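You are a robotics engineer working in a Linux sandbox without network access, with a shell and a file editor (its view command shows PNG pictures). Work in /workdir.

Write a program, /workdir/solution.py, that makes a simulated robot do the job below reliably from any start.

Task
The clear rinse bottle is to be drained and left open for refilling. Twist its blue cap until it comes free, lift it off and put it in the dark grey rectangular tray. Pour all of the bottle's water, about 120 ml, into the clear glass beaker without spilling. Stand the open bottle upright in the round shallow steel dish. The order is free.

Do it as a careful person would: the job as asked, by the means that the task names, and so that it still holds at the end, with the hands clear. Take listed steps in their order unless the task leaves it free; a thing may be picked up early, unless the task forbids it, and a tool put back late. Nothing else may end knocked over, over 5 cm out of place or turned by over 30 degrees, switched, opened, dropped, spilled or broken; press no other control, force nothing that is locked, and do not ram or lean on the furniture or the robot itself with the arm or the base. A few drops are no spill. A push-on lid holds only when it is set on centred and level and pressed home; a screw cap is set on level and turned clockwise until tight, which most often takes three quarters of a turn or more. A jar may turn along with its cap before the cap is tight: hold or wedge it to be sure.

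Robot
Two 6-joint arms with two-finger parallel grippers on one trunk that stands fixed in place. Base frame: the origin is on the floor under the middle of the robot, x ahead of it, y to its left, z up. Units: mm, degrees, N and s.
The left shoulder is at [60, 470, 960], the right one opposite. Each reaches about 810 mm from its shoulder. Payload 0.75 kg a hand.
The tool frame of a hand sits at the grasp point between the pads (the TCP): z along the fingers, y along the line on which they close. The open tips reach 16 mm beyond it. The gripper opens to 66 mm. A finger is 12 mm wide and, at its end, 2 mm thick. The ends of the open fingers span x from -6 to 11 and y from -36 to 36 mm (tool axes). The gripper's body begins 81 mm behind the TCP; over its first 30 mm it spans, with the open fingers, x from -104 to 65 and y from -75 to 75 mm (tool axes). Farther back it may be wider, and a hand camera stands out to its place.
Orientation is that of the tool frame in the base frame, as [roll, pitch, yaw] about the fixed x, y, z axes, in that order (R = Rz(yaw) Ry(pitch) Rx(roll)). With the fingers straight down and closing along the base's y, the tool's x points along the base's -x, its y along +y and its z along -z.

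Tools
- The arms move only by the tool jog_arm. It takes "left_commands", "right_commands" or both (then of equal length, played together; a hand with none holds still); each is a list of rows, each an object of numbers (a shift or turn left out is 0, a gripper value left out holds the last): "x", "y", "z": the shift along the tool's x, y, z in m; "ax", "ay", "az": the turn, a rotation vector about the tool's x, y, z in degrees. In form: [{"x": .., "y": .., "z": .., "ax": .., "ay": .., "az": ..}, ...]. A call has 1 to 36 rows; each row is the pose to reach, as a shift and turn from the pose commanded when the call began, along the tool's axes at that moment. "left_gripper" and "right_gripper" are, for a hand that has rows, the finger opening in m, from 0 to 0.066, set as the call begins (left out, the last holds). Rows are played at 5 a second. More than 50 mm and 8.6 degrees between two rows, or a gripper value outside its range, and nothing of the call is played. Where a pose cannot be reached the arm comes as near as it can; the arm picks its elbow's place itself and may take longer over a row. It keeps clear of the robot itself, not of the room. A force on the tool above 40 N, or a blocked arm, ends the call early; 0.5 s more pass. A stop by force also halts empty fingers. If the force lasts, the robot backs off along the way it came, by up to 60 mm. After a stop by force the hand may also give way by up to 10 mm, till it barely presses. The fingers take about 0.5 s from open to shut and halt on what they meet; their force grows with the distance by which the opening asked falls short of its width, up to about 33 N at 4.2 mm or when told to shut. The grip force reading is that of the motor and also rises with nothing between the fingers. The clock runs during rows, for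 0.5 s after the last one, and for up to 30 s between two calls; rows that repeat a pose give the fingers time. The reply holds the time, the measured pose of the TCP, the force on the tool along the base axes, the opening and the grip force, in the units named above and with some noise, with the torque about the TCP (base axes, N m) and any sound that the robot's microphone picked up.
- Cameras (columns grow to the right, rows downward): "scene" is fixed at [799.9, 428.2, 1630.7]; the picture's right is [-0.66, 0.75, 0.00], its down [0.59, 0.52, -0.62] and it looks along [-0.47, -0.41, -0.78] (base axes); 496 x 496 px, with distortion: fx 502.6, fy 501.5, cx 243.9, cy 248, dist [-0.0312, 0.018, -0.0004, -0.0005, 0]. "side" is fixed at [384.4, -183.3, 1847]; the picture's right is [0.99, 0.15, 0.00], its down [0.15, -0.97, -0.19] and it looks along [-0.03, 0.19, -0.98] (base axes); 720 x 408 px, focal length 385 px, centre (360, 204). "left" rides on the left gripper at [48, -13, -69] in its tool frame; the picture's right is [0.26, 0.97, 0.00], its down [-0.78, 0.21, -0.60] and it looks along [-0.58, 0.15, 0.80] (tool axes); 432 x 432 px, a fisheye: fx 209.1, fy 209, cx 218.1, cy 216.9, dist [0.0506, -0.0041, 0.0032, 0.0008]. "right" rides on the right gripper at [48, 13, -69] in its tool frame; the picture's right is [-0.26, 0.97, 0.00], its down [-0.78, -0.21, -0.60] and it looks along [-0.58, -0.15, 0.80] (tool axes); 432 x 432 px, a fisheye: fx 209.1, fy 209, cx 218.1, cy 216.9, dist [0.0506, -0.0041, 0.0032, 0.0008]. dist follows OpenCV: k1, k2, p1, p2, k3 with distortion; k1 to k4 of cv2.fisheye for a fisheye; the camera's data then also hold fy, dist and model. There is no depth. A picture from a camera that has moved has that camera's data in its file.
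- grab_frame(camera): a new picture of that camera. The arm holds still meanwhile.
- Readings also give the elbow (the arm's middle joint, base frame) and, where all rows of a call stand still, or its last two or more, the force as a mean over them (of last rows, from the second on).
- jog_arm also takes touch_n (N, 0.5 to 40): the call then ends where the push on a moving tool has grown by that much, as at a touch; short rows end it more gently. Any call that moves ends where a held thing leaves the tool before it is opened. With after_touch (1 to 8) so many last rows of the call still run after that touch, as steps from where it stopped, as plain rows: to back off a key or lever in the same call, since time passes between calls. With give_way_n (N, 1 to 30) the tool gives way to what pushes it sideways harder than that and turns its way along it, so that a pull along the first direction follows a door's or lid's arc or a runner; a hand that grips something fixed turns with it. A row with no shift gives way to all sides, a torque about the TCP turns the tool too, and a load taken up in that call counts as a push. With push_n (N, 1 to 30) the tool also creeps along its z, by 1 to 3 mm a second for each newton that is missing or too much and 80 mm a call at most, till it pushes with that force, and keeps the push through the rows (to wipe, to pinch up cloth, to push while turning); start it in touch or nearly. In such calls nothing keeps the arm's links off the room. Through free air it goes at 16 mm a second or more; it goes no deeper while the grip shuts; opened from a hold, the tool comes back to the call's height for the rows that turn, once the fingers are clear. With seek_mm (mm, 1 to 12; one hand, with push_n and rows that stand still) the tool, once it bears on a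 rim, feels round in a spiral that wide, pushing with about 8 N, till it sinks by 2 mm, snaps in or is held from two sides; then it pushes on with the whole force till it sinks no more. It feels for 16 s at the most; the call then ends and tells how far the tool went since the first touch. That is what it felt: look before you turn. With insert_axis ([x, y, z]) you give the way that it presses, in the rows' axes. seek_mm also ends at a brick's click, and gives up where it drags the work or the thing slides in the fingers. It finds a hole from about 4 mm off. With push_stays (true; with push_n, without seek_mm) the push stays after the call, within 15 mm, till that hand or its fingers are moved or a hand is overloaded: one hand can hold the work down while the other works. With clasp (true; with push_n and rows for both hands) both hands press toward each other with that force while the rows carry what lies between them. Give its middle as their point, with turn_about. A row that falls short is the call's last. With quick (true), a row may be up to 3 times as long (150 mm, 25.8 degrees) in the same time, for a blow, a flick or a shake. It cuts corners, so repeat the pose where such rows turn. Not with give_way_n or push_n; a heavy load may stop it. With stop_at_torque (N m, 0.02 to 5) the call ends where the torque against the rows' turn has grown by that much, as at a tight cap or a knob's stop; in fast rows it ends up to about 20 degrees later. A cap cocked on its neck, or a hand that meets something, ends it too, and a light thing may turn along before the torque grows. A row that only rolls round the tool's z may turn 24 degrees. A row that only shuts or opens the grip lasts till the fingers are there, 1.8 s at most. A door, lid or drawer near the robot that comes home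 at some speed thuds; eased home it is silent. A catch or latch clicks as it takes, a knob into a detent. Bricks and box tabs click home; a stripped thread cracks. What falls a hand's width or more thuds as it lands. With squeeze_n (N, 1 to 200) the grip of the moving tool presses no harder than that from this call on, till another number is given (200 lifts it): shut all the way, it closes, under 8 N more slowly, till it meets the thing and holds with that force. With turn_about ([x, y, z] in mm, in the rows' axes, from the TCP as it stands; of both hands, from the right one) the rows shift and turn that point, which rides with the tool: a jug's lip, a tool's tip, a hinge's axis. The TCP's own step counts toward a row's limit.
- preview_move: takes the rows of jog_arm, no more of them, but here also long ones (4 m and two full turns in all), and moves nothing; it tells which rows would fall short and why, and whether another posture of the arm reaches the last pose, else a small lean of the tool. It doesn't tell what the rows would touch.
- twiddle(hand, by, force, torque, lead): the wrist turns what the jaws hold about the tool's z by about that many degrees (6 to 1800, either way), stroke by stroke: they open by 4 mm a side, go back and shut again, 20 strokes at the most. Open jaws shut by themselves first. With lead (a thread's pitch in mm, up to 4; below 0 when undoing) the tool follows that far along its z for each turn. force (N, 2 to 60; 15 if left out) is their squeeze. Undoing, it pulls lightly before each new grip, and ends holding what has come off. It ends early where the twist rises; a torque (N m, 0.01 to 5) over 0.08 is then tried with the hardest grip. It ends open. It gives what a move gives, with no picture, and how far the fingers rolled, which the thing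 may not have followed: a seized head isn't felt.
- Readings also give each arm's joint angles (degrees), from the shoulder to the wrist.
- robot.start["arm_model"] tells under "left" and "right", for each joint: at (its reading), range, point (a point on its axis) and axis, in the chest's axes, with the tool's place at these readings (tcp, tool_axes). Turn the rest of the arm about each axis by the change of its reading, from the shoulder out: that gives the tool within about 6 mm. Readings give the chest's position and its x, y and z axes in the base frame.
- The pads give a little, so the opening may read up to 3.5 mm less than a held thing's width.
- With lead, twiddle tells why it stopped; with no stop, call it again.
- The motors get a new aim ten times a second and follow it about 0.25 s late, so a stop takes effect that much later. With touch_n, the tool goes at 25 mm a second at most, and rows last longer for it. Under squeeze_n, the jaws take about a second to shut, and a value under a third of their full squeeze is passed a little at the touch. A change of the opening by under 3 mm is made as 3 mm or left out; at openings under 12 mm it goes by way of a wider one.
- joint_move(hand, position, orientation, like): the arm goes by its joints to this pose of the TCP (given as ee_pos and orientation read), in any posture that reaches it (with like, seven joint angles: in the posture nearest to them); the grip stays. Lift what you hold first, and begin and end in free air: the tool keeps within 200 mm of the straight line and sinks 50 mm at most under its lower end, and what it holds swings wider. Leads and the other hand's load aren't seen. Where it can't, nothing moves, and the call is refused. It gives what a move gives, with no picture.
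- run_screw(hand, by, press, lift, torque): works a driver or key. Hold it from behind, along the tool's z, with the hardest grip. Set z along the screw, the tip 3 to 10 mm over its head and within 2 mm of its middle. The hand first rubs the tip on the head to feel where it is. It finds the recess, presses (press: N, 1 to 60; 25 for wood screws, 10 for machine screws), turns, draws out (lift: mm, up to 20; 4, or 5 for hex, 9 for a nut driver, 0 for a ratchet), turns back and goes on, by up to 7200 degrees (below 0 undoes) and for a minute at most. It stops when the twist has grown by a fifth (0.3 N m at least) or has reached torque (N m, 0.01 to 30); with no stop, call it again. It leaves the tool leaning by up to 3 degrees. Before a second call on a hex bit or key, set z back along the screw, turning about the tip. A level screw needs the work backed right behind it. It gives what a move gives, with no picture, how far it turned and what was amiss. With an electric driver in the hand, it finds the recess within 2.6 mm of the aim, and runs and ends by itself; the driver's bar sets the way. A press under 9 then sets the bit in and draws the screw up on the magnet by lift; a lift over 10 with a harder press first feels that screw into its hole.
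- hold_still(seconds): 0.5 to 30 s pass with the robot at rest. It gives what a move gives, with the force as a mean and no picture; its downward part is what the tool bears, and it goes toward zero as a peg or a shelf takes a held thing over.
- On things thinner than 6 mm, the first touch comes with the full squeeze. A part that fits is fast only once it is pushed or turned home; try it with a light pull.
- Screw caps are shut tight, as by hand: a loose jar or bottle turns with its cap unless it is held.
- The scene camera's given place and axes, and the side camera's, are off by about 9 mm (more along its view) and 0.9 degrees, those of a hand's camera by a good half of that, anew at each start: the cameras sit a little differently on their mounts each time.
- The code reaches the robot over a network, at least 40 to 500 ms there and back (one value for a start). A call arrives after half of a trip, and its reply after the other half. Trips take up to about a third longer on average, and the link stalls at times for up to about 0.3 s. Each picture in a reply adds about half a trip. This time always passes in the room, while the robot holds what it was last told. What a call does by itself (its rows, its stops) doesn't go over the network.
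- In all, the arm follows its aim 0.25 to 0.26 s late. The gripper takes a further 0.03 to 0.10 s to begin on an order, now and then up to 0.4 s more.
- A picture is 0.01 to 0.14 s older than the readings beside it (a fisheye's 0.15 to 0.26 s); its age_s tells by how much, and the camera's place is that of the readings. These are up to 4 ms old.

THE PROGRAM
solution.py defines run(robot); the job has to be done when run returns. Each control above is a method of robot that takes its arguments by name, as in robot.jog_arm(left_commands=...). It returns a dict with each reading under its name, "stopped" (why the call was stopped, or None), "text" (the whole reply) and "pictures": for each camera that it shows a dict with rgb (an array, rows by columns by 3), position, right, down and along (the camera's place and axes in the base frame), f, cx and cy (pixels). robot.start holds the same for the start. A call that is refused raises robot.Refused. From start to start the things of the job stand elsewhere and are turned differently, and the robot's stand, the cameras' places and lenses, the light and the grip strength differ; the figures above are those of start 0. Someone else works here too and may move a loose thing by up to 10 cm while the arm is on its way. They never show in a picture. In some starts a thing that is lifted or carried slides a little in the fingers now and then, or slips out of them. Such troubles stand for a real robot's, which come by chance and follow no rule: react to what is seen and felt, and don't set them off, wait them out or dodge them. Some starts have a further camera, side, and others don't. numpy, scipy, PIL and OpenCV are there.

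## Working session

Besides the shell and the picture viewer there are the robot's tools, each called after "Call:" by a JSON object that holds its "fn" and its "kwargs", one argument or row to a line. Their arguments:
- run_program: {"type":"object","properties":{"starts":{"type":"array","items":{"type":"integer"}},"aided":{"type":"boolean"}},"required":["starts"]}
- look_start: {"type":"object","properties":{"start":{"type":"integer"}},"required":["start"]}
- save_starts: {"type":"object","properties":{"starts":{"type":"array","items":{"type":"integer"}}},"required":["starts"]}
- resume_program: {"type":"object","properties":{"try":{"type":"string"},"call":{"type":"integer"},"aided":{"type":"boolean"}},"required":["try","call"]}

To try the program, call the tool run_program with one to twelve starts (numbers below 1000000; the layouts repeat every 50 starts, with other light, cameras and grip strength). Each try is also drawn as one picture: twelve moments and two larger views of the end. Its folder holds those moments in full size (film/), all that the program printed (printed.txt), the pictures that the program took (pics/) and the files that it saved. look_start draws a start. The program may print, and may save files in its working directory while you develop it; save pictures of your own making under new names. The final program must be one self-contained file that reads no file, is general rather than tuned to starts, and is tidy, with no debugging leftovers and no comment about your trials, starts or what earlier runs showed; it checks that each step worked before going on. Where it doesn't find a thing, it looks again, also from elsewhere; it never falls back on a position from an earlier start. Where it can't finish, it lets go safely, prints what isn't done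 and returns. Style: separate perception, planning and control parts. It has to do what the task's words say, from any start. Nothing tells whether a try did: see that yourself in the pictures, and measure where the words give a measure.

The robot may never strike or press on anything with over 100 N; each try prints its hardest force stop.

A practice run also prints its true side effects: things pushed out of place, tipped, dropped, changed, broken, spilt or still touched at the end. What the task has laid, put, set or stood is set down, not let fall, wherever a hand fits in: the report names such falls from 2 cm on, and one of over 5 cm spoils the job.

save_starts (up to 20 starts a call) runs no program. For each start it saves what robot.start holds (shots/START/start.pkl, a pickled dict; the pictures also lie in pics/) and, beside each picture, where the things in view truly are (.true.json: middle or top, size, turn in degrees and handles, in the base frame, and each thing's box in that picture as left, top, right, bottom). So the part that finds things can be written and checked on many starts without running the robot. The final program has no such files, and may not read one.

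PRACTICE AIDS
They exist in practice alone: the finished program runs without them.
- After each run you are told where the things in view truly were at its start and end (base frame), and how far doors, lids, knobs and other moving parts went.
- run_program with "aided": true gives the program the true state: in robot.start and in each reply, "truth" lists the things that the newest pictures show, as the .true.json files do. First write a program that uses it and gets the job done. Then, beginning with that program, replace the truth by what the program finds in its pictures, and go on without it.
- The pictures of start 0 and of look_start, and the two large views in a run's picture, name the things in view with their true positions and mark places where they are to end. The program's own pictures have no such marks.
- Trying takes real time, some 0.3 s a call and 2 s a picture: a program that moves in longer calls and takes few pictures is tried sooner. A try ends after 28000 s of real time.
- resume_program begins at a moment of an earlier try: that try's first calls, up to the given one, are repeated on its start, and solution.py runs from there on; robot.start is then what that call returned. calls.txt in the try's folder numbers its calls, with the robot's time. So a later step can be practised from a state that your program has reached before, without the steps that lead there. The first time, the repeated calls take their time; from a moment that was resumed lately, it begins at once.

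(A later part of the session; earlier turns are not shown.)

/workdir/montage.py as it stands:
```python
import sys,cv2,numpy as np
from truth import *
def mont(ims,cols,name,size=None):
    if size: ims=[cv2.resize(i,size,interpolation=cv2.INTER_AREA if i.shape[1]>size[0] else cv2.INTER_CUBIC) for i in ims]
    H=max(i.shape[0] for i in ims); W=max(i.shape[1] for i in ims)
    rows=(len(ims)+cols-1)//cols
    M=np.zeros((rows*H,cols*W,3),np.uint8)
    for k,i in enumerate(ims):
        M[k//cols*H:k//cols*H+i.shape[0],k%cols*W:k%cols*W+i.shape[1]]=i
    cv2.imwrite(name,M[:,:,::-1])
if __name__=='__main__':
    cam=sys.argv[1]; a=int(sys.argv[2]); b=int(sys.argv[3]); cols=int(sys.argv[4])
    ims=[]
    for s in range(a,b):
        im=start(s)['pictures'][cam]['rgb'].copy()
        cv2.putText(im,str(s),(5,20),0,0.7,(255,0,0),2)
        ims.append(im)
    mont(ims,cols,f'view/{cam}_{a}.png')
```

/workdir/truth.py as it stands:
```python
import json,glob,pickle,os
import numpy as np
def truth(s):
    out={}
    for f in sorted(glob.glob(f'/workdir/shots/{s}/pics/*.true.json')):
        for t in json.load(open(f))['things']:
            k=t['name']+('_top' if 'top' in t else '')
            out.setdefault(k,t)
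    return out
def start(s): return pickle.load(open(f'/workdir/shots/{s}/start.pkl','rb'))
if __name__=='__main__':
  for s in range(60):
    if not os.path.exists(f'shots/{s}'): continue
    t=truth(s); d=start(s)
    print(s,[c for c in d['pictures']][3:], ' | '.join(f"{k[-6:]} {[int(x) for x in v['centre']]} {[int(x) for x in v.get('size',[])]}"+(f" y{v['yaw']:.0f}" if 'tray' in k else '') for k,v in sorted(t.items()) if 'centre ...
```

```bash
cd /workdir; cat src/60_job*
```

```text
# --------------------------------------------------------------------------- control: the job

class Job:
    """Does the next open step, checks it, and after any trouble takes stock and tries again."""
    FULL_KG, EMPTY_KG = 0.2, 0.08
    FIRM_STROKES = 6  # the cap is not tried with a pull before so many strokes
    TRIES = 5

    def __init__(self, robot):
        self.link = Link(robot)
        self.left, self.right = Arm(self.link, "left"), Arm(self.link, "right")
        self.scout = Scout(self.left, self.right)
        self.map = self.scout.map
        self.surveyed = self.poured = self.stood = False
        self.cap = "on the bottle"  # then "in the hand", "loose" or "in the tray"
        self.bottle = CAP           # the look of the bottle's top while it stands
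        self.hold = None            # how the left hand holds the bottle, if it does
        self.way_back = []          # postures that take the tipped bottle away from the beaker
        self.beaker_home = None     # where the beaker belongs, while it stands elsewhere
        self.dish_moved = False

    def next_step(self):
        if not self.surveyed:
            return self.survey
        if self.cap == "in the hand":
            return self.stow_cap
        if not self.stood:
            if self.dish_moved:
                return self.find_dish
            if self.hold is None:
                return self.take_bottle
            if self.cap == "on the bottle":
                return self.unscrew
            return self.stand_bottle if self.poured else self.pour
        if self.beaker_home is not None:
            return self.return_beaker
        return self.fetch_cap if self.cap == "loose" else None

    def run(self):
        failures = {}
        while step := self.next_step():
            try:
                step()
            except Trouble as trouble:
                print(f"{step.__name__}: {trouble}")
                failures[step] = failures.get(step, 0) + 1
                self.attempt(self.recover)
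                if failures[step] == self.TRIES:
                    return self.give_up()
        print("Done: the cap is in the tray, the water in the beaker and the open bottle in the dish.")

    def attempt(self, action):
        for _ in range(3):
            try:
                return action()
            except Trouble as trouble:
                print(f"{action.__name__}: {trouble}")

    def recover(self):
        """Take stock of what the hands hold, and bring both out into free air."""
        left, right = self.left, self.right
        self.link.call("hold_still", seconds=1)
        if self.cap == "in the hand" and right.width < 20:
            self.cap, right.held_cap = "loose", None
        if self.hold and left.width < 50:
            self.hold, self.way_back, left.load = None, [], 0.0
        self.tip_back()
        if self.cap != "in the hand":
            right.grip(30 if right.width < 20 else Arm.OPEN)
            right.load = 0.0
        right.rise(max(1040, right.pose[0][2] + 60) if right.pose[0][2] < 1080 else 0)
        right.park()
        if self.cap != "in the hand":
            right.grip(Arm.OPEN)
        if self.hold:
            self.carry_aside()
        else:
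            left.grip(Arm.OPEN)
            left.rise(1040)
            left.park()

    def give_up(self):
        """Set down what the hands hold, and tell what is not done."""
        if self.cap == "in the hand":
            self.attempt(self.put_cap_aside)
        if self.hold:
            self.attempt(self.put_bottle_aside)
        steps = {"put the cap in the tray": self.cap == "in the tray", "pour the water into the beaker": self.poured,
                 "stand the open bottle in the dish": self.stood, "put the beaker back": self.beaker_home is None}
        print("Not done:", "; ".join(step for step, done in steps.items() if not done))

    def survey(self):
        self.scout.survey()
        self.surveyed = True

    def obstacles(self, *shapes):
        return [(self.map[shape], shape.radius + 3) for shape in shapes if shape in self.map]

    # ---- the bottle

    def take_bottle(self):
        """Come down round the bottle with level fingers, looking at it all the way, and lift it."""
        left, top = self.left, self.bottle
        place = self.scout.find(left, top, 220, (BEAKER,), veer=20)
        heading = best_heading(left, place, self.obstacles(BEAKER, DISH))
        left.swing(*side_pose(place, heading, 90, top.z + 135))
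        for back, up in ((90, 80), (45, 50), (-10, 40)):
            left.settle(*side_pose(self.map[top], heading, back, top.z + up))
            view = left.look()
            there = self.map.observe(view, top) or top is not CAP or self.map.confirms(view, top)
            if not there or gap(self.map[top], place) > 25:
                raise Trouble("the bottle is not where it was")
        foot = at_height(self.map[top], TABLE_Z)
        p, R = grasp_pose(foot, heading)
        left.settle(at_height(p, top.z + 5), R, step=12)
        if top is CAP and not cap_shows(left.look(), self.map[top]):
            raise Trouble("the bottle is not where it was")
        left.glide(p, R, step=6)
        if not 55 < left.grip(0) < 65.5:
            raise Trouble("the bottle is not between the fingers")
        p, R = left.pose
        self.hold = Hold((p, R), foot - R[:, 1] * ((foot - p) @ R[:, 1]) + UP * BOTTLE_HEIGHT, left.width)
        left.load = self.EMPTY_KG if self.poured else self.FULL_KG
        self.map.forget(top)
        left.glide(p + UP * (CARRY_Z - foot[2]), step=12)
        self.check_hold()

    def check_hold(self):
        if self.left.width < 50:
            raise Trouble("the bottle has slipped out of the hand")
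        self.hold.feel(self.left.width)

    def refit_hold(self, sighting, below_mouth):
        """Take in the right camera's sighting of a point on the held bottle's axis."""
        left = self.left
        expected, axis = self.hold.placed(left.pose, below_mouth)
        miss = sighting.place - expected
        place = self.map.tie(sighting, left.eye, left.reading, expected, self.hold.blur())
        self.hold.refit(left.pose, place + below_mouth * axis)
        log("  refit", sighting.shape.name, "q%.2f" % sighting.quality, "miss", miss @ left.pose[1], "left over", (sighting.place - self.hold.placed(left.pose, below_mouth)[0]) @ left.pose[1], "mouth", self.hold.mouth, "slid %.1f" % self.hold.slid)

    def carry_aside(self):
        """Hold the bottle upright, out of the other hand's way."""
        left = self.left
        left.rise(left.pose[0][2] + CARRY_Z - self.hold.lowest(left.pose))
        left.draw_in()
        p = left.pose[0]
        left.follow([left.posture(*self.hold.upright(at_height(p, WAIT_PLACE[2]), left.heading_to(p)))])
        left.glide(*self.hold.upright(WAIT_PLACE, left.heading_to(WAIT_PLACE)))

    def set_bottle_down(self, foot, heading):
        left = self.left
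        left.glide(*self.hold.upright(at_height(foot, CARRY_Z), heading))
        left.lower(*self.hold.upright(foot, heading), start=40)
        left.grip(Arm.OPEN)
        self.hold, left.load = None, 0.0
        self.map.expect(self.bottle, at_height(foot, self.bottle.z))
        left.glide(left.pose[0] + UP * 80, step=8)
        left.rise(1040)

    def put_bottle_aside(self):
        """Stand the bottle on a free part of the bench."""
        obstacles = self.obstacles(BEAKER, DISH, TRAY, LOOSE_CAP)
        spot = free_spot(self.left, obstacles)
        self.set_bottle_down(spot, best_heading(self.left, spot, obstacles))

    def find_dish(self):
        """Look for the dish anew, with the hand camera clear, and see whether the bottle stands in it."""
        if self.hold:
            self.put_bottle_aside()
        dish = self.scout.find(self.left, DISH, 270)
        seen = self.scout.gaze(self.left, at_height(dish, DISH.z + 40), 270, (MOUTH_IN_DISH,), veer=20)
        self.stood = bool(seen) and gap(self.map[MOUTH_IN_DISH], dish) < 35
        self.dish_moved = False

    def stand_bottle(self):
        left = self.left
        dish = self.map[DISH]
        heading = best_heading(left, dish, self.obstacles(BEAKER))
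        left.glide(*self.hold.upright(at_height(dish, CARRY_Z), heading))
        self.check_hold()
        try:
            self.set_bottle_down(at_height(dish + 4 * level(heading), TABLE_Z + DISH_FLOOR), heading)
        except Blocked:
            self.dish_moved = True
            raise
        seen = self.scout.gaze(left, at_height(dish, DISH.z + 40), 270, (MOUTH_IN_DISH, DISH))
        if MOUTH_IN_DISH not in seen or gap(self.map[MOUTH_IN_DISH], self.map[DISH]) > 35:
            self.dish_moved = True
            raise Trouble("the bottle is not seen standing in the dish")
        self.stood = True

    # ---- the cap

    def unscrew(self):
        """Hold the bottle out to the right hand, which twists the cap stroke by stroke till it lifts freely."""
        left, right = self.left, self.right
        left.settle(*self.hold.upright(TWIST_PLACE, left.heading_to(TWIST_PLACE)), step=20, within=4)
        self.check_hold()

        def over_cap(height):
            return twisting_pose(left, *self.hold.placed(left.pose, CAP_BELOW_MOUTH), height)

        p, R = over_cap(80)
        right.swing(p - 30 * level(right.heading_to(p)), R)
        for _ in range(2):
            seen = find_held_cap(right.look(), *self.hold.placed(left.pose, CAP_BELOW_MOUTH))
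            if seen.quality < 0.7:
                raise Trouble("the cap is not seen on the held bottle")
            self.refit_hold(seen, CAP_BELOW_MOUTH)
            right.settle(*over_cap(45))
        right.settle(*over_cap(9), step=8)
        for stroke in range(16):
            p, R = over_cap(9 + min(5.0, 0.8 * stroke))
            right.glide(p, R @ turn(UP, 35), spin=7.5)
            if not 35 < right.grip(0) < 52:
                raise Trouble("the cap is not between the fingers")
            right.follow([right.joints - HAND_ROLL * 70 * right.model.sign[6]], 25, 7.5, learn=False)
            if stroke >= self.FIRM_STROKES and self.cap_lifts():
                self.cap, self.bottle, right.held_cap = "in the hand", MOUTH, np.array([2.0, 0.0, 11.0])
                right.glide(right.pose[0] + UP * 35, step=10)
                return right.glide(right.pose[0] - 80 * level(right.heading_to(right.pose[0]) + 20))
            right.grip(58)
        raise Trouble("the cap does not come free")

    def cap_lifts(self):
        """Pull the cap up a little: it is free if it follows and the bottle does not."""
        left, right = self.left, self.right
        before = right.pose[0], left.pose[0]
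        right.glide(before[0] + UP * 12, step=3, learn=False)
        parted = (right.pose[0] - before[0] - left.pose[0] + before[1])[2]
        log("cap_lifts", right.pose[0] - before[0], left.pose[0] - before[1], right.width)
        if parted > 5.5 and right.width > 35:
            return True
        right.glide(before[0], step=3, learn=False)
        return False

    def lower_cap(self, spot, R):
        self.right.lower(spot + UP * CAP.height / 2 - R @ self.right.held_cap, R)

    def release_cap(self):
        """Let go of the cap where it rests, and see that it stays behind."""
        right = self.right
        p, R = right.pose
        rest = p + R @ right.held_cap
        self.cap, right.held_cap = "loose", None
        for twist in (25, -25, 25):
            right.grip(Arm.OPEN)
            right.glide(p + UP * 16, step=5, learn=False)
            cap = track_cap(right.look(), rest)
            log("cap let go", cap.place - rest, cap.quality)
            if cap.place[2] - rest[2] < 8:
                break
            right.glide(p - UP * 3, R, step=5, learn=False)
            right.glide(p - UP * 3, R @ turn(UP, twist), learn=False)
        self.map.expect(LOOSE_CAP, rest)
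        right.rise(960)

    def stow_cap(self):
        right = self.right
        if TRAY not in self.map:
            self.scout.find(right, TRAY, 300)
        if self.hold and gap(self.left.pose[0], self.map[TRAY]) < 190:
            self.carry_aside()
        for z in (980, 885, 885):
            tray = self.map[TRAY]
            R = overhead_axes(right, at_height(tray, 890))
            if R is None:
                raise Trouble("the tray is out of reach")
            right.glide(at_height(tray, z), R)
            if not self.map.observe(right.look(), TRAY):
                self.map.forget(TRAY)
                raise Trouble("the tray is not where it was")
            if z < 900 and gap(tray, self.map[TRAY]) < 15:
                break
        if right.width < 20:
            raise Trouble("the cap has slipped out of the hand")
        self.lower_cap(at_height(self.map[TRAY], TABLE_Z + TRAY_FLOOR), R)
        if not self.map.confirms(right.look(), TRAY):
            raise Trouble("the tray is not where it was")
        self.release_cap()
        seen = self.scout.gaze(right, self.map[TRAY], 260, (TRAY, LOOSE_CAP))
        if LOOSE_CAP not in seen or not lies_in_tray(self.map[LOOSE_CAP], self.map[TRAY], self.map.axes[TRAY]):
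            raise Trouble("the cap is not seen in the tray")
        self.cap = "in the tray"
        right.park()

    def fetch_cap(self):
        """Pick up a cap that has been dropped. One that fell into the tray is lifted and set down properly, too."""
        right = self.right
        self.left.park()
        cap = self.scout.find(right, LOOSE_CAP, 220)
        R = overhead_axes(right, cap)
        if R is None:
            raise Trouble("the cap is out of reach")
        right.glide(cap + UP * 100, R)
        self.map.observe(right.look(), LOOSE_CAP)
        right.settle(self.map[LOOSE_CAP] + UP * 50, R)
        self.map.observe(right.look(), LOOSE_CAP)
        right.glide(self.map[LOOSE_CAP] - R @ [2, 0, 9], R, step=6)
        if not 20 < right.grip(0) < 52:
            raise Trouble("the cap is not between the fingers")
        self.cap, right.held_cap = "in the hand", np.array([2.0, 0.0, 9.0])
        self.map.forget(LOOSE_CAP)
        right.rise(960)

    def put_cap_aside(self):
        """Lay the cap on a free part of the bench."""
        spot = free_spot(self.right, self.obstacles(BEAKER, DISH, TRAY, MOUTH))
        R = tool_axes(self.right.heading_to(spot), 80)
        self.right.glide(at_height(spot, 980), R)
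        self.lower_cap(spot, R)
        self.release_cap()

    # ---- the water

    def move_beaker(self, target):
        """Pinch the beaker's wall and carry it to a place, just clear of the bench."""
        right = self.right
        beaker = self.map[BEAKER]
        R = overhead_axes(right, beaker, target)
        if R is None:
            raise Trouble("the beaker is out of reach")
        pinch = R[:, 1] * BEAKER.radius * np.sign(R[1, 1]) * -1 - UP * 5
        right.glide(beaker + pinch + UP * 85, R)
        self.map.observe(right.look(), BEAKER)
        if gap(self.map[BEAKER], beaker) > 15:
            raise Trouble("the beaker is not where it was")
        beaker = self.map[BEAKER]
        right.settle(beaker + pinch + UP * 35, R)
        if not self.map.confirms(right.look(), BEAKER):
            raise Trouble("the beaker is not where it was")
        right.grip(32)
        right.glide(beaker + pinch, R, step=6)
        if not 0.8 < right.grip(0) < 12:
            raise Trouble("the beaker's wall is not between the fingers")
        self.beaker_home = beaker if self.beaker_home is None else self.beaker_home
        right.load = self.FULL_KG
        right.glide(beaker + pinch + UP * 14, R, step=4)
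        right.glide(target + pinch + UP * 14, R, step=8)
        right.lower(target + pinch, R)
        right.grip(32)
        right.load = 0.0
        right.rise(BEAKER.z + 85)
        right.grip(Arm.OPEN)
        right.draw_in()
        self.map.expect(BEAKER, target)
        if gap(self.scout.find(right, BEAKER, 220), target) > 20:
            raise Trouble("the beaker did not come along")

    def return_beaker(self):
        if gap(self.map[BEAKER], self.beaker_home) > BEAKER_LEEWAY:
            self.left.park()
            self.scout.find(self.right, BEAKER, 220)
            self.move_beaker(self.beaker_home)
        self.beaker_home = None
        self.right.park()

    def aim_pour(self):
        """Plan the pour from one picture of the beaker's rim and the bottle's mouth."""
        self.check_hold()
        before, view = self.map[BEAKER], self.right.look()
        rim = self.map.observe(view, BEAKER).get(BEAKER)
        if rim is None:
            self.map.forget(BEAKER)
        if rim is None or gap(before, self.map[BEAKER]) > 15:
            raise Trouble("the beaker is not where it was")
        mouth = find_mouth(view, *self.hold.placed(self.left.pose))
        if mouth.quality > 0.7:
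            self.refit_hold(mouth, 0.0)
        log("  rim", rim.place - self.map[BEAKER], "mouth q%.2f" % mouth.quality)
        ray = unit(rim.place - view.origin)
        return pouring_postures(self.left, self.hold, rim.place + 0.5 * ray * ((self.map[BEAKER] - rim.place) @ ray))

    def pour(self):
        """Tip the bottle slowly about its lip, low over the beaker, till no more water comes."""
        left, right = self.left, self.right
        if BEAKER not in self.map:
            self.scout.find(right, BEAKER, 220)
        beaker = self.map[BEAKER]
        if gap(beaker, left.model.shoulder) > POUR_REACH + 6 * (self.beaker_home is not None):
            self.carry_aside()
            if gap(self.scout.find(right, BEAKER, 220), beaker) < 15:
                self.move_beaker(pouring_place(left, self.map[BEAKER]))
            return right.park()
        high, _ = pouring_postures(left, self.hold, beaker)
        self.way_back = [high]
        left.follow([high], 20, 4)
        if not self.scout.turn_to(right, beaker, 270, steepest=55):
            raise Trouble("the right camera cannot be brought to watch the beaker")
        for first, last in ((0, 3), (2, 4)):
            _, postures = self.aim_pour()
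            self.way_back = [high] + postures[:last]
            left.follow(postures[first:last], 10, 3)
        _, postures = self.aim_pour()
        self.way_back = [high] + postures
        left.follow(postures[3:5], 6, 2)
        left.follow(postures[5:9], 6, 1.0)
        right.look()
        left.follow(postures[9:], 6, 1.2)
        for _ in range(4):
            self.link.call("hold_still", seconds=3)
            mouth, axis = self.hold.placed(left.pose)
            if not stream_shows(right.look(), mouth - LIP_RADIUS * unit(UP - axis * axis[2]), unit(np.cross(UP, axis))):
                break
        self.check_hold()
        if angle_between(axis, UP) < ROLLS[-1] - 10:
            raise Trouble("the bottle was not tipped far enough")
        self.poured, left.load = True, self.EMPTY_KG
        self.tip_back()
        right.park()
        self.carry_aside()

    def tip_back(self):
        """Roll the bottle back from over the beaker and lift it clear."""
        left = self.left
        if len(self.way_back) > 1:
            high, *postures = self.way_back
            reached = int(np.argmin([np.abs(q - left.joints).sum() for q in postures]))
            left.follow(postures[reached::-1][:max(1, reached - 3)], 20, 5)
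            left.follow([left.joints + SHOULDER * (high[1] - left.joints[1]) - ELBOW * 0.8], 15, learn=False)
            left.follow([np.r_[left.joints[:4], high[4:]]], 20, 5)
        self.way_back = []


def run(robot):
    Job(robot).run()
```

```bash
cd /workdir; cat dev/harness.py lib.py shw.py ed.py mock.py
```

```text
# ---- DEV HARNESS
import pickle, builtins, traceback
np.set_printoptions(precision=1, suppress=True, linewidth=220)
LOG = open("log.txt", "w")
def log(*a): builtins.print(*a, file=LOG, flush=True)
def print(*a): log("PRINT", COUNT[0], *a); builtins.print(" ".join(map(str, a))[:90])
TRUTH, SHOTS, MOVES, CALLS, COUNT, JOB, LAST = {}, [], [], [], [0], [], {}
TN = {'held cap': 'cap', 'capped bottle': 'cap', 'bottle in the dish': 'lab bottle', 'loose cap': 'cap', 'open bottle': 'lab bottle', 'beaker': 'lab beaker', 'dish': 'steel parts dish', 'tray': 'cap tray'}
def _note(r):
    for t in r.get("truth", []) or []:
        if "centre" in t and (t["name"] in TN.values()): TRUTH[t["name"]] = t
def _watch():
    if not JOB: return
    job = JOB[0]
    for n, t in TRUTH.items():
        c, where = np.array(t["centre"], float), "table"
        for arm, name, lo, hi in ((job.left, "lab bottle", 30, 64.5), (job.right, "cap", 35, 52), (job.left, "cap", 30, 64.5)):
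            p, R = arm.pose
            if n == name and lo < arm.width < hi and np.linalg.norm(c - p) < 75 and where == "table": c, where = (c - p) @ R, arm.name
        if n == "cap" and where == "left": LAST.pop(n, None); continue
        if n in LAST and LAST[n][0] == where and np.linalg.norm(c - LAST[n][1]) < (2.5 if where == "table" else 4.5): continue
        if n in LAST and (LAST[n][0] == where or n != "cap"): log("  TRUTH", COUNT[0], n, LAST[n][0], LAST[n][1], "->", where, c, "tilt", t["tilt"], "w", job.left.width, job.right.width)
        LAST[n] = (where, c)
_call = Link.call
def _logged(self, name, **kw):
    try: r = _call(self, name, **kw)
    except Exception as e:
        log("REFUSED", name, e); raise
    COUNT[0] += 1; _note(r); s = ""
    for h in ("left", "right"):
        if (kw.get("hand") == h or h + "_commands" in kw) and h + "_ee_pos" in r:
            s += f" {h[0]} n{len(kw.get(h + '_commands', []))} p{r[h+'_ee_pos']} q{r[h+'_joint angles']} F{r[h+'_contact_force']} w{r[h+'_width']} g{r[h+'_finger_force']}".replace(", ", " ")
    extra = [l for l in r["text"].split("\n") if not l.startswith(("left_", "right_", "chest", "time_s", "left joints", "right joints", "taken", "stops so far"))]
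    read = {k: v for k, v in self.readings.items() if k.startswith(("left_", "right_"))}
    if name == "grab_frame":
        SHOTS.append(dict(cam=kw["camera"], pic=r["pictures"][kw["camera"]], n=COUNT[0], read=read, truth=dict(TRUTH), step=STEP[0])); extra = []
    CALLS.append(dict(n=COUNT[0], name=name, read=read, truth=dict(TRUTH), step=STEP[0]))
    log("#", COUNT[0], name, kw.get("camera", ""), r.get("time_s", ""), s, ("NOTE " + str(extra)) if extra else "")
    _watch()
    return r
Link.call = _logged
_send = Arm.send
def _sent(self, aims, **kw):
    before, aim0 = self.reading, self.aim
    r = _send(self, aims, **kw); MOVES.append(dict(load=self.load, arm=self.name, before=before, aim0=aim0, aims=np.array(aims), after=self.reading, stop=r, w=self.width)); return r
Arm.send = _sent
_follow = Arm.trace
def _followed(self, postures, *a, **kw):
    r = _follow(self, postures, *a, **kw); p, R = self.model.forward(postures[-1]); log("     miss", self.pose[0] - p, to_rotvec(self.pose[1] @ R.T), "at", self.pose[0]); return r
Arm.trace = _followed
_fold = Arm.fold
def _folded(self, goal, stair, *a): log("  FOLD", COUNT[0], self.name, round(self.bend), stair, goal - self.joints); return _fold(self, goal, stair, *a)
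Arm.fold = _folded
_look = Arm.look
def _looked(self):
    v = _look(self); SHOTS[-1].update(origin=v.origin, axes=v.axes, errors=self.eye.errors.copy(), mount=self.eye.mount); return v
Arm.look = _looked
_add = Map.add
def _added(self, s):
    sur = self.surprise(s); n = len(self.places); _add(self, s); t = TRUTH.get(TN[s.shape.name])
    log("  seen", COUNT[0], s.shape.name, s.place, f"q{s.quality:.2f} shown{s.shown:.2f} sur {sur[0]:.1f} {sur[1]:.1f}", "NEW" if len(self.places) > n else "", "->", self[s.shape], "err", "" if t is None else self[s.shape][:2] - t["centre"][:2])
Map.add = _added
STEP = [""]
if "Job" in globals():
    def _wrap(name):
        f = getattr(Job, name)
        def g(self, *a, **kw):
            JOB[:] = [self]; STEP[0] = name; log("STEP", name, COUNT[0], self.link.readings["time_s"]); return f(self, *a, **kw)
        g.__name__ = name; setattr(Job, name, g)
    for _n in ("survey", "take_bottle", "unscrew", "stow_cap", "pour", "stand_bottle", "recover", "move_beaker", "return_beaker", "fetch_cap", "give_up", "find_dish"):
        if hasattr(Job, _n): _wrap(_n)
_run = run
def run(robot):
    _note(robot.start)
    try: _run(robot)
    except Exception: log('CRASH', traceback.format_exc().replace('\n', ' | ')[-500:]); builtins.print(traceback.format_exc()[-160:])
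    finally:
        if all(n in TRUTH for n in TN.values()):
            c = {n: np.array(TRUTH[n]["centre"], float) for n in TRUTH}
            log("END", COUNT[0], "cap-tray", c["cap"] - c["cap tray"], "bottle-dish", c["lab bottle"] - c["steel parts dish"], "tilt", TRUTH["lab bottle"]["tilt"])
        pickle.dump(dict(start={k: v for k, v in robot.start.items() if k != "pictures"}, shots=SHOTS, moves=MOVES, calls=CALLS), open("shots.pkl", "wb"))
def _lip():
    job = JOB[0]; h = job.hold
    if h is None or "lab bottle" not in TRUTH: return
    m, a = h.placed(job.left.pose); tm = np.array(TRUTH["lab bottle"]["centre"]) + 68 * a
    if angle_between(a, UP) < 45: return
    lip = tm - 18 * unit(UP - a * a[2]) - at_height(TRUTH["lab beaker"]["centre"], 875); d = unit(at_height(a, 0))
    log("  LIP", COUNT[0], "tilt", round(angle_between(a, UP)), TRUTH["lab bottle"]["tilt"], "fwd/side/up", np.array([lip @ d, lip @ np.cross(UP, d), lip[2]]), "mouth err", m - tm)
_look2 = Arm.look
def _looked2(self):
    v = _look2(self)
    if STEP[0] == "pour": _lip()
    return v
Arm.look = _looked2
import glob,pickle,time,sys
for f in sorted(glob.glob('/workdir/src/[01234]*.py')): exec(compile(open(f).read(),f,'exec'))
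from montage import mont
np.set_printoptions(precision=1,suppress=True,linewidth=200)
def rpy(r): return Rotation.from_euler('xyz',r,degrees=True).as_matrix()
def draw(im,s,col=(255,0,0),k=1):
    for c,_,_ in s.shape.edges(s.view,(s.view.origin-s.place)@s.axes):
        for p in (s.view.project(s.place+c@s.axes.T)+.5)*k-.5: cv2.circle(im,tuple(np.round(p*16).astype(int).clip(-9999,99999)),12,col,-1,cv2.LINE_AA,4)
def load(run): return pickle.load(open(glob.glob(f'/workdir/runs/{run}/shots.pkl')[0],'rb'))
def model(d,arm): return ArmModel(d['start']['arm_model'][arm],np.array(d['start']['chest position']))
def shotview(d,s):
    v=View(s['pic'])
    if 'origin' in s:
        v.origin,v.axes=s['origin'],s['axes']; c=s['cam']
        v.hide_fingers(*model(d,c).forward(np.array(s['read'][c+'_joint angles'])+s['errors'][:7]),s['read'][c+'_width'])
    return v
def crop(v,point,sights,w=110,k=3,text=''):
    im=cv2.resize(v.rgb,None,fx=k,fy=k,interpolation=cv2.INTER_CUBIC).copy()
    for s,col in sights: draw(im,s,col,k)
    x,y=((v.project(point)-w/2).clip(0,np.array(v.rgb.shape[1::-1])-w)*k).astype(int); im=im[y:y+w*k,x:x+w*k].copy()
    cv2.putText(im,text,(3,14),0,0.45,(255,255,0),1); return im
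def log(*a): print(*a[1:],end=' ')
import sys,glob,pickle,cv2
from montage import mont
# shw.py cols size RUN/call[:x:y:w] ...
cols=int(sys.argv[1]); size=int(sys.argv[2]); ims=[]; run=None
for a in sys.argv[3:]:
    if '/' in a:
        run,a=a.split('/'); S=pickle.load(open(glob.glob(f'runs/{run}/shots.pkl')[0],'rb'))['shots']
    a=a.split(':'); s=[s for s in S if s['n']==int(a[0])][0] if int(a[0])>0 else S[int(a[0])]; im=s['pic']['rgb']
    if len(a)>1: x,y,w=map(int,a[1:]); im=im[y:y+w,x:x+w]
    im=cv2.resize(im,(size,size),interpolation=cv2.INTER_CUBIC if size>im.shape[0] else cv2.INTER_AREA).copy(); cv2.putText(im,f"{run[-7:]} {s['n']} {s['cam']}",(5,20),0,0.5,(255,0,0),2); ims.append(im)
mont(ims,cols,'view/a.png')
def edit(p, pairs):
    s=open(p).read()
    for a,b in pairs:
        assert s.count(a)==1,(p,a,s.count(a))
        s=s.replace(a,b)
    open(p,'w').write(s)
def between(p,a,b,new):
    s=open(p).read(); i=s.index(a); j=s.index(b,i) if b else len(s)
    open(p,'w').write(s[:i]+new+s[j:])
"""Kinematic dry run: reach, visibility and logic on all layouts.  mock.py [-v] [-m thing] starts"""
import sys,glob,pickle,builtins,traceback
from truth import truth,start as start_of
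for f in sorted(glob.glob('src/*.py')): exec(compile(open(f).read(),f,'exec'))
np.set_printoptions(precision=0,suppress=True,linewidth=200)
args=sys.argv[1:]; V='-v' in args; args=[a for a in args if a!='-v']; MOVE=None
if '-m' in args: i=args.index('-m'); MOVE=args[i+1]; del args[i:i+2]
import os; FIRST_TEST=6; TRACE=os.environ.get('TRACE')
def log(*a):
    if V: builtins.print(*a)
OUT=[]
def print(*a): OUT.append(' '.join(map(str,a)))
class W: pass
class Robot:
    class Refused(Exception): pass
    def __init__(s,n): s.start=start_of(n)
    def hold_still(s,**k): return {}
    def grab_frame(s,camera): return {'pictures':{camera:s.start['pictures'][camera]}}
def setq(arm,q):
    arm.link.readings[arm.name+'_joint angles']=list(q-arm.eye.errors[:7]); p,R=arm.pose
    for n,(a,loc,ax) in list(W.held.items()):
        if a is arm: W.pos[n]=p+R@loc; W.axis[n]=R@ax
    if W.capped: W.pos['cap']=W.pos['mouth']-6.5*W.axis['mouth']
    pts=p+HAND_CORNERS@R.T
    if 'mouth' in W.held and W.held['mouth'][0] is arm and W.job.hold: pts=np.vstack([pts,p+W.job.hold.surface()@R.T])
    b=W.pos['beaker']
    if W.step not in ('move_beaker',): note('beaker',np.hypot(np.maximum(np.hypot(*(pts-b)[:,:2].T)-35,0),np.maximum(pts[:,2]-b[2],0)).min())
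    hp=p+HAND_CORNERS@R.T
    note('table',hp[:,2].min()-780); note('plat',np.maximum(pts[:,0]-200,pts[:,2]-833).min())
    other=W.job.left if arm is W.job.right else W.job.right; p2,R2=other.pose
    if W.step!='unscrew':
        o=np.vstack([p2+HAND_CORNERS@R2.T]+([p2+W.job.hold.surface()@R2.T] if other is W.job.left and W.job.hold else []))
        if W.step!='stow_cap' or arm.pose[0][1]<-230: note('hands',np.linalg.norm(pts[:,None]-o[None],axis=2).min())
    if 'mouth' not in W.held and W.step not in('take_bottle','stand_bottle'):
        m=W.pos['mouth']; note('bottle',np.hypot(np.maximum(np.hypot(*(hp-m)[:,:2].T)-35,0),np.maximum(hp[:,2]-m[2]-6,0)).min())
    if not W.poured and not W.capped and 'mouth' in W.held and angle_between(W.axis['mouth'],UP)>62 and gap(W.pos['mouth'],b)>30: note('SPILL',0)
    own,held=arm.model.torques(arm.joints); note('weak',100*(11.45-own[1]-0.77*arm.load*held[1]))
    if angle_between(W.axis['mouth'],UP)>120: W.poured=True
def note(k,v):
    if v<W.clear.get(k,(1e9,))[0]: W.clear[k]=(round(float(v)),W.step,W.line)
def follow(s,postures,step=25,spin=6,learn=True):
    W.line=s.name[0]+':'+'>'.join(f.name for f in traceback.extract_stack() if f.filename.startswith('src/') )[8:]+str([f.lineno for f in traceback.extract_stack() if '60_' in f.filename][-1]); q0=s.joints; path=s.thread(postures,20,6); W.calls+=1
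    for a,b in zip([q0]+list(path),path):
        if b[1]-a[1]<-0.15 and b[3]-a[3]>0.15: note('retract',a[3]-s.model.crank)
        setq(s,b)
        if V and W.step==TRACE: builtins.print('   ',s.name,b,s.pose[0],round(angle_between(W.axis['mouth'],UP)))
    s.aim=s.reading
Arm.trace=follow
def aim_at(s,q): follow(s,[q])
Arm.aim_at=aim_at
def lower(s,p,R,start=10): s.glide(p+UP*start,R); s.glide(p,R)
Arm.lower=lower
def grip(s,w):
    p,R=s.pose; got=w
    if w>0:
        for n in [n for n,h in W.held.items() if h[0] is s]: del W.held[n]
    else:
        for n,c,width,r in (('mouth',W.pos['mouth']-54*W.axis['mouth'],62,30),('cap',W.pos['cap'],45,18),('beaker',W.pos['beaker'],2,42)):
            if np.linalg.norm(c-p)<r:
                got=width
                if n=='cap' and W.capped:
                    W.strokes+=1
                    if W.strokes<7: break
                    W.capped=False
                W.held[n]=(s,(W.pos[n]-p)@R,W.axis[n]@R); break
    s.link.readings[s.name+'_width']=got; return got
Arm.grip=grip
VC={}
def look(s):
    import copy
    if s.name not in VC: VC[s.name]=View(s.link.robot.start['pictures'][s.name])
    v=copy.copy(VC[s.name]); v.valid=v.valid.copy(); r=s.link.robot.start; W.pics+=1
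    R=Rotation.from_euler('xyz',r[s.name+'_orientation'],degrees=True).as_matrix()
    s.eye.mount=(R.T@(v.origin-r[s.name+'_ee_pos']),R.T@v.axes)
    v.eye,v.reading=s.eye,s.reading; v.origin,v.axes=s.eye.pose(v.reading); v.hide_fingers(*s.pose,s.width); return v
Arm.look=look
KEY={Cap:'cap',Beaker:'beaker',Mouth:'mouth',Dish:'dish',Tray:'tray'}
class Sighting:
    def __init__(s,shape,view,place,axes,reaches=None,lean=None):
        n=KEY[type(shape)]; s.shape,s.view,s.place=shape,view,W.pos[n].copy(); s.axes=turn(UP,W.yaw) if n=='tray' else swing_onto(UP,W.axis[n])
        pts=np.vstack([c for c,_,_ in shape.edges(view,(view.origin-s.place)@s.axes)])
        s.shown=view.sees(s.place+pts@s.axes.T).mean(); s.local=(s.place-view.origin)@view.axes; s.spread=np.eye(3); s.quality=0.95 if np.linalg.norm(place-s.place)<25 and s.shown>0.3 else 0.2
def find_mouth(view,place,axis): return Sighting(MOUTH,view,place,None)
def search(shape,view,low,high,count=3):
    n=KEY[type(shape)]; c=W.pos[n]
    if n=='mouth' and W.capped: return []
    return [Sighting(shape,view,c,None)] if np.all(c[:2]>low) and np.all(c[:2]<high) and abs(c[2]-shape.z)<20 else []
def adj(s):
    s.spread=np.eye(26+3*len(s.places))*0.01
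    if s.records: r=s.records[-1]; s.places[r[2]]=s.linearise(r[:2]+(None,)+r[3:])[0]
Map.adjust=adj
def stream_shows(*a): return False
def cap_shows(view,place): return np.linalg.norm(place-W.pos['cap'])<20
for _n in ("survey","take_bottle","unscrew","stow_cap","pour","stand_bottle","recover","move_beaker","return_beaker","fetch_cap","give_up","find_dish"):
    def wrap_(name):
        f=getattr(Job,name)
        def g(s,*a,**k):
            old=W.step; W.step=name; W.job=s; W.steps.append(name); log('STEP',name)
            trig={'take_bottle':'mouth','stow_cap':'tray','pour':'beaker','stand_bottle':'dish'}.get(name)
            if MOVE and trig==MOVE and not W.moved:
                W.moved=True
                for _ in range(100):
                    c=W.pos[MOVE]+level(rng.uniform(0,360))*rng.uniform(60,100); rad={'mouth':40,'tray':100,'beaker':40,'dish':80}
                    if c[0]>min(W.pos[MOVE][0],300) and all(gap(c,W.pos[o])>rad[o]+rad[MOVE]+10 for o in rad if o!=MOVE and o not in W.held): W.pos[MOVE]=c; break
                if W.capped: W.pos['cap']=W.pos['mouth']-6.5*UP
            try: return f(s,*a,**k)
            finally:
                if name=='move_beaker': W.step=old
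        g.__name__=name; setattr(Job,name,g)
    wrap_(_n)
LIM={'weak':0,'beaker':9,'table':8,'plat':12,'hands':35,'bottle':25,'retract':44,'SPILL':1}
for n in map(int,args or range(50)):
    T={**truth(n+50 if n<10 else n),**truth(n)}; rng=np.random.default_rng(n)
    def c(name,alt,z,d):
        t=T.get(name) or T.get(alt); return at_height((t.get('centre') or t['top']) if t else d,z)
    W.pos=dict(mouth=c('lab bottle','',916,None),cap=c('lab bottle','',909.5,None),beaker=c('lab beaker','',875,None),dish=c('steel parts dish','nut dish_top',822,(400,300)),tray=c('cap tray','cap tray_top',804,(390,-330)))
    W.yaw=T.get('cap tray',{'yaw':0})['yaw']; W.axis={k:UP for k in W.pos}; W.held={}; W.capped=True; W.poured=W.moved=False; W.strokes=W.calls=W.pics=0; W.clear={}; W.step=''; W.steps=[]; OUT.clear(); VC.clear()
    b0=W.pos['beaker'].copy()
    try: run(Robot(n))
    except Exception: OUT.append(traceback.format_exc()[-400:])
    tight={k:v for k,v in W.clear.items() if v[0]<LIM[k]}
    ok=gap(W.pos['cap'],W.pos['tray'])<20 and gap(W.pos['mouth'],W.pos['dish'])<20 and W.poured and gap(W.pos['beaker'],b0)<45+100*(MOVE=='beaker')
    notes=[o[:110] for o in OUT if not o.startswith('Done')]
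    if not ok or tight or notes or V: builtins.print(n,'ok' if ok else 'FAIL',W.calls,W.pics,tight,notes[:3],len(notes),W.pos[MOVE] if MOVE else '')
```

```bash
cd /workdir; grep -n "STEP\|PRINT\|seen.*tray\|confirm\|cap in hand" runs/024_start27/log.txt | sed 's/  */ /g' | cut -c1-160 | head -60; echo; grep -n "STEP\|PRINT\|seen.*\(tray\|loose\)\|confirm\|cap in hand\|let go" runs/024_start28/log.txt | sed 's/  */ /g' | cut -c1-160 | head -60
```

```text
1:STEP survey 0 0.0
20: seen 11 tray [ 319.5 -298.6 804.2] q1.00 shown0.50 sur 0.0 inf NEW -> [ 319.5 -298.6 804. ] err [-2.5 -4.6]
29: seen 17 tray [ 318.4 -296.9 804.9] q1.00 shown0.70 sur 0.2 inf NEW -> [ 318.5 -297.3 804. ] err [-3.5 -3.3]
32: seen 19 tray [ 322.5 -297.5 804.6] q0.98 shown1.00 sur 0.2 0.4 -> [ 322.2 -297.5 804.1] err [ 0.2 -3.5]
34:STEP take_bottle 20 32.2
58: confirm blue 1.0
65:STEP unscrew 36 67.4
135:STEP stow_cap 73 175.8
144:cap in hand [1.9 0. 9. ] 0.9928219386509487 0.5932203389830508 0.9002112145118482
145: seen 77 tray [ 318.9 -299.1 805. ] q1.00 shown0.76 sur 0.2 0.8 -> [ 319.2 -297.9 804.1] err [-2.8 -3.9]
149:cap in hand [ 1.8 -0.1 8.9] 0.9738816653980928 0.576271186440678 1.6760788405048186
150:PRINT 79 stow_cap: the tray is not where it was
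151:STEP recover 79 196.2
161:STEP stow_cap 84 210.1
164:cap in hand [ 1.8 -0. 8.7] 0.9643694196428572 0.5932203389830508 1.6381944383261133
167:cap in hand [ 1.8 -0. 9. ] 1.0 0.576271186440678 1.3301998315215562
170:cap in hand [ 1.9 -0.2 8.6] 0.9191493427052218 0.576271186440678 1.5352737716531315
173:cap in hand [ 1.8 -0.1 8.8] 1.0 0.576271186440678 2.76445274352158
174: seen 92 tray [ 321.7 -293.4 805.4] q0.98 shown0.91 sur 0.3 inf NEW -> [ 321.8 -293.8 804.1] err [-0.2 0.2]
177:cap in hand [ 1.8 -0.1 8.8] 0.9903498256907743 0.576271186440678 2.438553535966858
178: seen 94 tray [ 316.1 -298.2 805. ] q0.97 shown0.78 sur 0.2 1.3 -> [ 316.9 -296.7 804. ] err [-5.1 -2.7]
182:cap in hand [1.8 0.2 9. ] 0.9773200539981618 0.576271186440678 1.636179689356823
183: seen 96 tray [ 314.2 -299.3 804.8] q0.79 shown0.74 sur 0.1 1.1 -> [ 315.2 -297.9 804.1] err [-6.8 -3.9]
187:cap in hand [ 1.7 0.4 10.2] 0.9267216850729549 0.576271186440678 2.7105386648690604
188:PRINT 98 stow_cap: the tray is not where it was
189:STEP recover 98 230.9
199:STEP stow_cap 103 244.9
203:cap in hand [ 1.7 0.4 10. ] 0.9140721489401424 0.576271186440678 2.3724989157594805
206:cap in hand [ 1.6 0.3 10.2] 0.9705882352941176 0.576271186440678 1.902076023264633
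209:cap in hand [ 1.7 0.5 10.1] 0.9490221774939335 0.559322033898305 1.5745987578125586
212:cap in hand [ 2.1 0.1 12.5] 1.0 0.6101694915254238 5.504516473870631
213: seen 111 tray [ 315.6 -296.5 805.2] q0.98 shown0.89 sur 0.3 inf NEW -> [ 315.7 -296.9 804.1] err [-6.3 -2.9]
216:cap in hand [ 1.8 0.3 14.3] 0.9934298197428385 0.6101694915254238 3.3822823444718737
219:cap in hand [ 1.9 0.4 14.2] 0.9116344451904297 0.5932203389830508 2.6595759180566585
222:cap in hand [ 1.9 0.5 14.3] 1.0 0.6101694915254238 2.6717369273533103
226:cap in hand [ 2.1 0.2 13.6] 0.980280876159668 0.6101694915254238 5.014011652077349
229:cap in hand [ 2. 0.2 13.6] 0.9131651984320747 0.6101694915254238 4.1792391313412445
230:PRINT 121 stow_cap: the tray was not found
231:STEP recover 121 269.6
241:STEP stow_cap 126 282.1
245:cap in hand [ 2. 0.1 14.2] 0.9624500274658203 0.6101694915254238 4.955482604877441
248:cap in hand [ 2. 0.4 14.6] 0.9444444444444444 0.6101694915254238 2.039517292030781
251:cap in hand [ 2.2 0.5 14.3] 0.7962752448187934 0.6101694915254238 1.4844085080667258
254:cap in hand [ 1.9 0.3 14.5] 1.0 0.6101694915254238 3.5644136098833723
255: seen 134 tray [ 315.4 -295.7 805.1] q0.98 shown0.89 sur 0.2 inf NEW -> [ 315.5 -296. 804. ] err [-6.5 -2. ]
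259:cap in hand [ 2. 0.3 14.4] 0.986054950290256 0.6101694915254238 2.9597617862839223
262:cap in hand [ 2.3 0.6 14.3] 0.9033784866333008 0.6101694915254238 1.7727628621400124
265:cap in hand [ 2.5 0.4 14.2] 1.0 0.6101694915254238 3.08095621202213
269:cap in hand [ 2.6 0.5 14.1] 0.8884212176005045 0.6101694915254238 2.618231213109011
272:cap in hand [ 2.7 0.7 14.1] 0.8731578720940484 0.6101694915254238 2.3049975774582276
273:PRINT 144 stow_cap: the tray was not found
274:STEP recover 144 305.8
284:STEP stow_cap 149 318.2
287:cap in hand [ 2.5 0.3 14. ] 0.9860898123847114 0.6101694915254238 3.4716824522001195
290:cap in hand [ 2.5 0.4 14.2] 1.0 0.6101694915254238 2.5202491376221974
293:cap in hand [ 2.7 0.5 14.2] 0.9210080827985491 0.5932203389830508 0.885820313370683
296:cap in hand [ 2.5 0.1 14.1] 1.0 0.6271186440677966 4.324044789330726
297: seen 157 tray [ 315.5 -295.7 806.1] q0.97 shown0.87 sur 0.4 inf NEW -> [ 315.6 -296.3 804.1] err [-6.4 -2.3]
300:cap in hand [ 2.6 0.3 14.2] 0.9576022889879015 0.6101694915254238 2.5648943055066304
303:cap in hand [ 2.7 0.8 14.3] 0.9099785057274071 0.6271186440677966 1.7749463311121094

1:STEP survey 0 0.0
20: seen 10 tray [ 325.5 -435.2 803.9] q0.97 shown1.00 sur 0.0 inf NEW -> [ 325.5 -435.2 804. ] err [1.5 5.8]
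35: seen 19 tray [ 308.3 -449.9 806.4] q0.85 shown1.00 sur 0.2 2.0 -> [ 309.7 -450.1 804.3] err [-14.3 -9.1]
37:STEP take_bottle 20 28.4
64: confirm capped bottle [-0.5 0.2 1. ] q0.60 shown1.00
70: confirm blue 1.0
77:STEP unscrew 40 63.1
153:STEP stow_cap 80 161.8
160:cap in hand [-0.1 -1.4 8.7] 0.8634427751813616 0.5932203389830508 1.9560418248453486
161: seen 83 tray [ 315.8 -446.9 805. ] q0.97 shown0.65 sur 0.5 2.3 -> [ 313.8 -449.3 804.4] err [-10.2 -8.3]
165:cap in hand [-0.2 -1.4 8.5] 0.9458714653463924 0.576271186440678 4.422837991663431
166: seen 85 tray [ 317. -446.6 805.7] q0.97 shown0.63 sur 0.7 1.5 -> [ 315.8 -447.5 804.4] err [-8.2 -6.5]
174:cap in hand [-0.3 -1.2 8.2] 0.9827559976016774 0.576271186440678 3.0567433766503256
175: confirm tray [-1. 1.2 3. ] q1.00 shown0.41
180:cap let go [-0.1 0.9 0.3] 0.92746838068558
185: seen 95 tray [ 316.8 -446. 806.3] q0.95 shown0.91 sur 0.6 1.0 -> [ 316.4 -447.3 804.4] err [-7.6 -6.3]
186:PRINT 95 stow_cap: the cap is not seen in the tray
187:STEP recover 95 190.6
199:STEP pour 102 207.3
248:STEP stand_bottle 123 269.3
280:STEP fetch_cap 138 304.8
288: seen 145 loose cap [ 317.2 -462.7 811.6] q1.00 shown1.00 sur 3.0 inf NEW -> [ 316.5 -468.8 795.3] err [ -8.5 -26.8]
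303:PRINT 159 fetch_cap: the loose cap was not found
304:STEP recover 159 325.0
313:STEP fetch_cap 166 335.7
319: seen 171 loose cap [ 317. -458.8 807.2] q1.00 shown1.00 sur 2.1 inf NEW -> [ 316.3 -463.8 795.2] err [ -8.7 -21.8]
334:PRINT 185 fetch_cap: the loose cap was not found
335:STEP recover 185 352.4
344:STEP fetch_cap 192 363.1
350: seen 197 loose cap [ 315.4 -461.7 811.1] q1.00 shown1.00 sur 2.9 inf NEW -> [ 314.7 -467.6 795.3] err [-10.3 -25.6]
353: seen 199 loose cap [ 319.8 -450.9 797.7] q1.00 shown1.00 sur 1.0 5.4 -> [ 319.8 -453.6 795.6] err [ -5.2 -11.6]
357: seen 201 loose cap [ 319.9 -447.7 798.8] q0.98 shown1.00 sur 1.3 2.7 -> [ 319.7 -449.9 795.9] err [-5.3 -7.9]
361: seen 203 loose cap [ 319.8 -448.2 797.3] q0.93 shown1.00 sur 0.9 1.1 -> [ 319.9 -448.9 796.1] err [-5.1 -6.9]
367:STEP stow_cap 206 384.1
371:cap in hand [-10.2 -2.5 15.3] 0.7105263157894737 0.6440677966101694 11.691157210158314
372: seen 208 tray [ 321.9 -445.7 801.3] q0.91 shown0.70 sur 0.7 0.6 -> [ 321.6 -446. 803.4] err [-2.4 -5. ]
376:cap in hand [-10.2 -2.4 15.4] 0.6544658660888671 0.6779661016949152 11.89094604517773
377: seen 210 tray [ 320.9 -447.1 802.9] q1.00 shown0.57 sur 0.4 0.5 -> [ 321.2 -446.4 803.4] err [-2.8 -5.4]
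391:cap in hand [-11.6 -2.4 16.3] 0.6136363636363636 0.7457627118644068 13.53331063151446
392: confirm tray [-1.4 1.4 0.6] q1.00 shown0.41
397:cap let go [-13.8 0.5 9. ] 0.8924151921676378
408:cap let go [-7.2 1.1 9. ] 0.9158080149505098
417:cap let go [-7.9 1.5 9. ] 0.9329918683585474
426: seen 235 tray [ 327.5 -445.2 802.3] q0.88 shown0.93 sur 0.4 2.8 -> [ 321.5 -446.3 803.4] err [-8.5 -6.3]
427: seen 235 loose cap [ 319.6 -443.6 801.9] q1.00 shown1.00 sur 1.8 1.9 -> [ 320.6 -443.7 795.4] err [-2.4 -4.7]
429:PRINT 236 Done: the cap is in the tray, the water in the beaker and the open bottle in the dish.
```

```bash
cd /workdir; python3 shw.py 4 380 024_start27/79 96 98 113 024_start28/95 145 147 208
```

```text
(no output)
```

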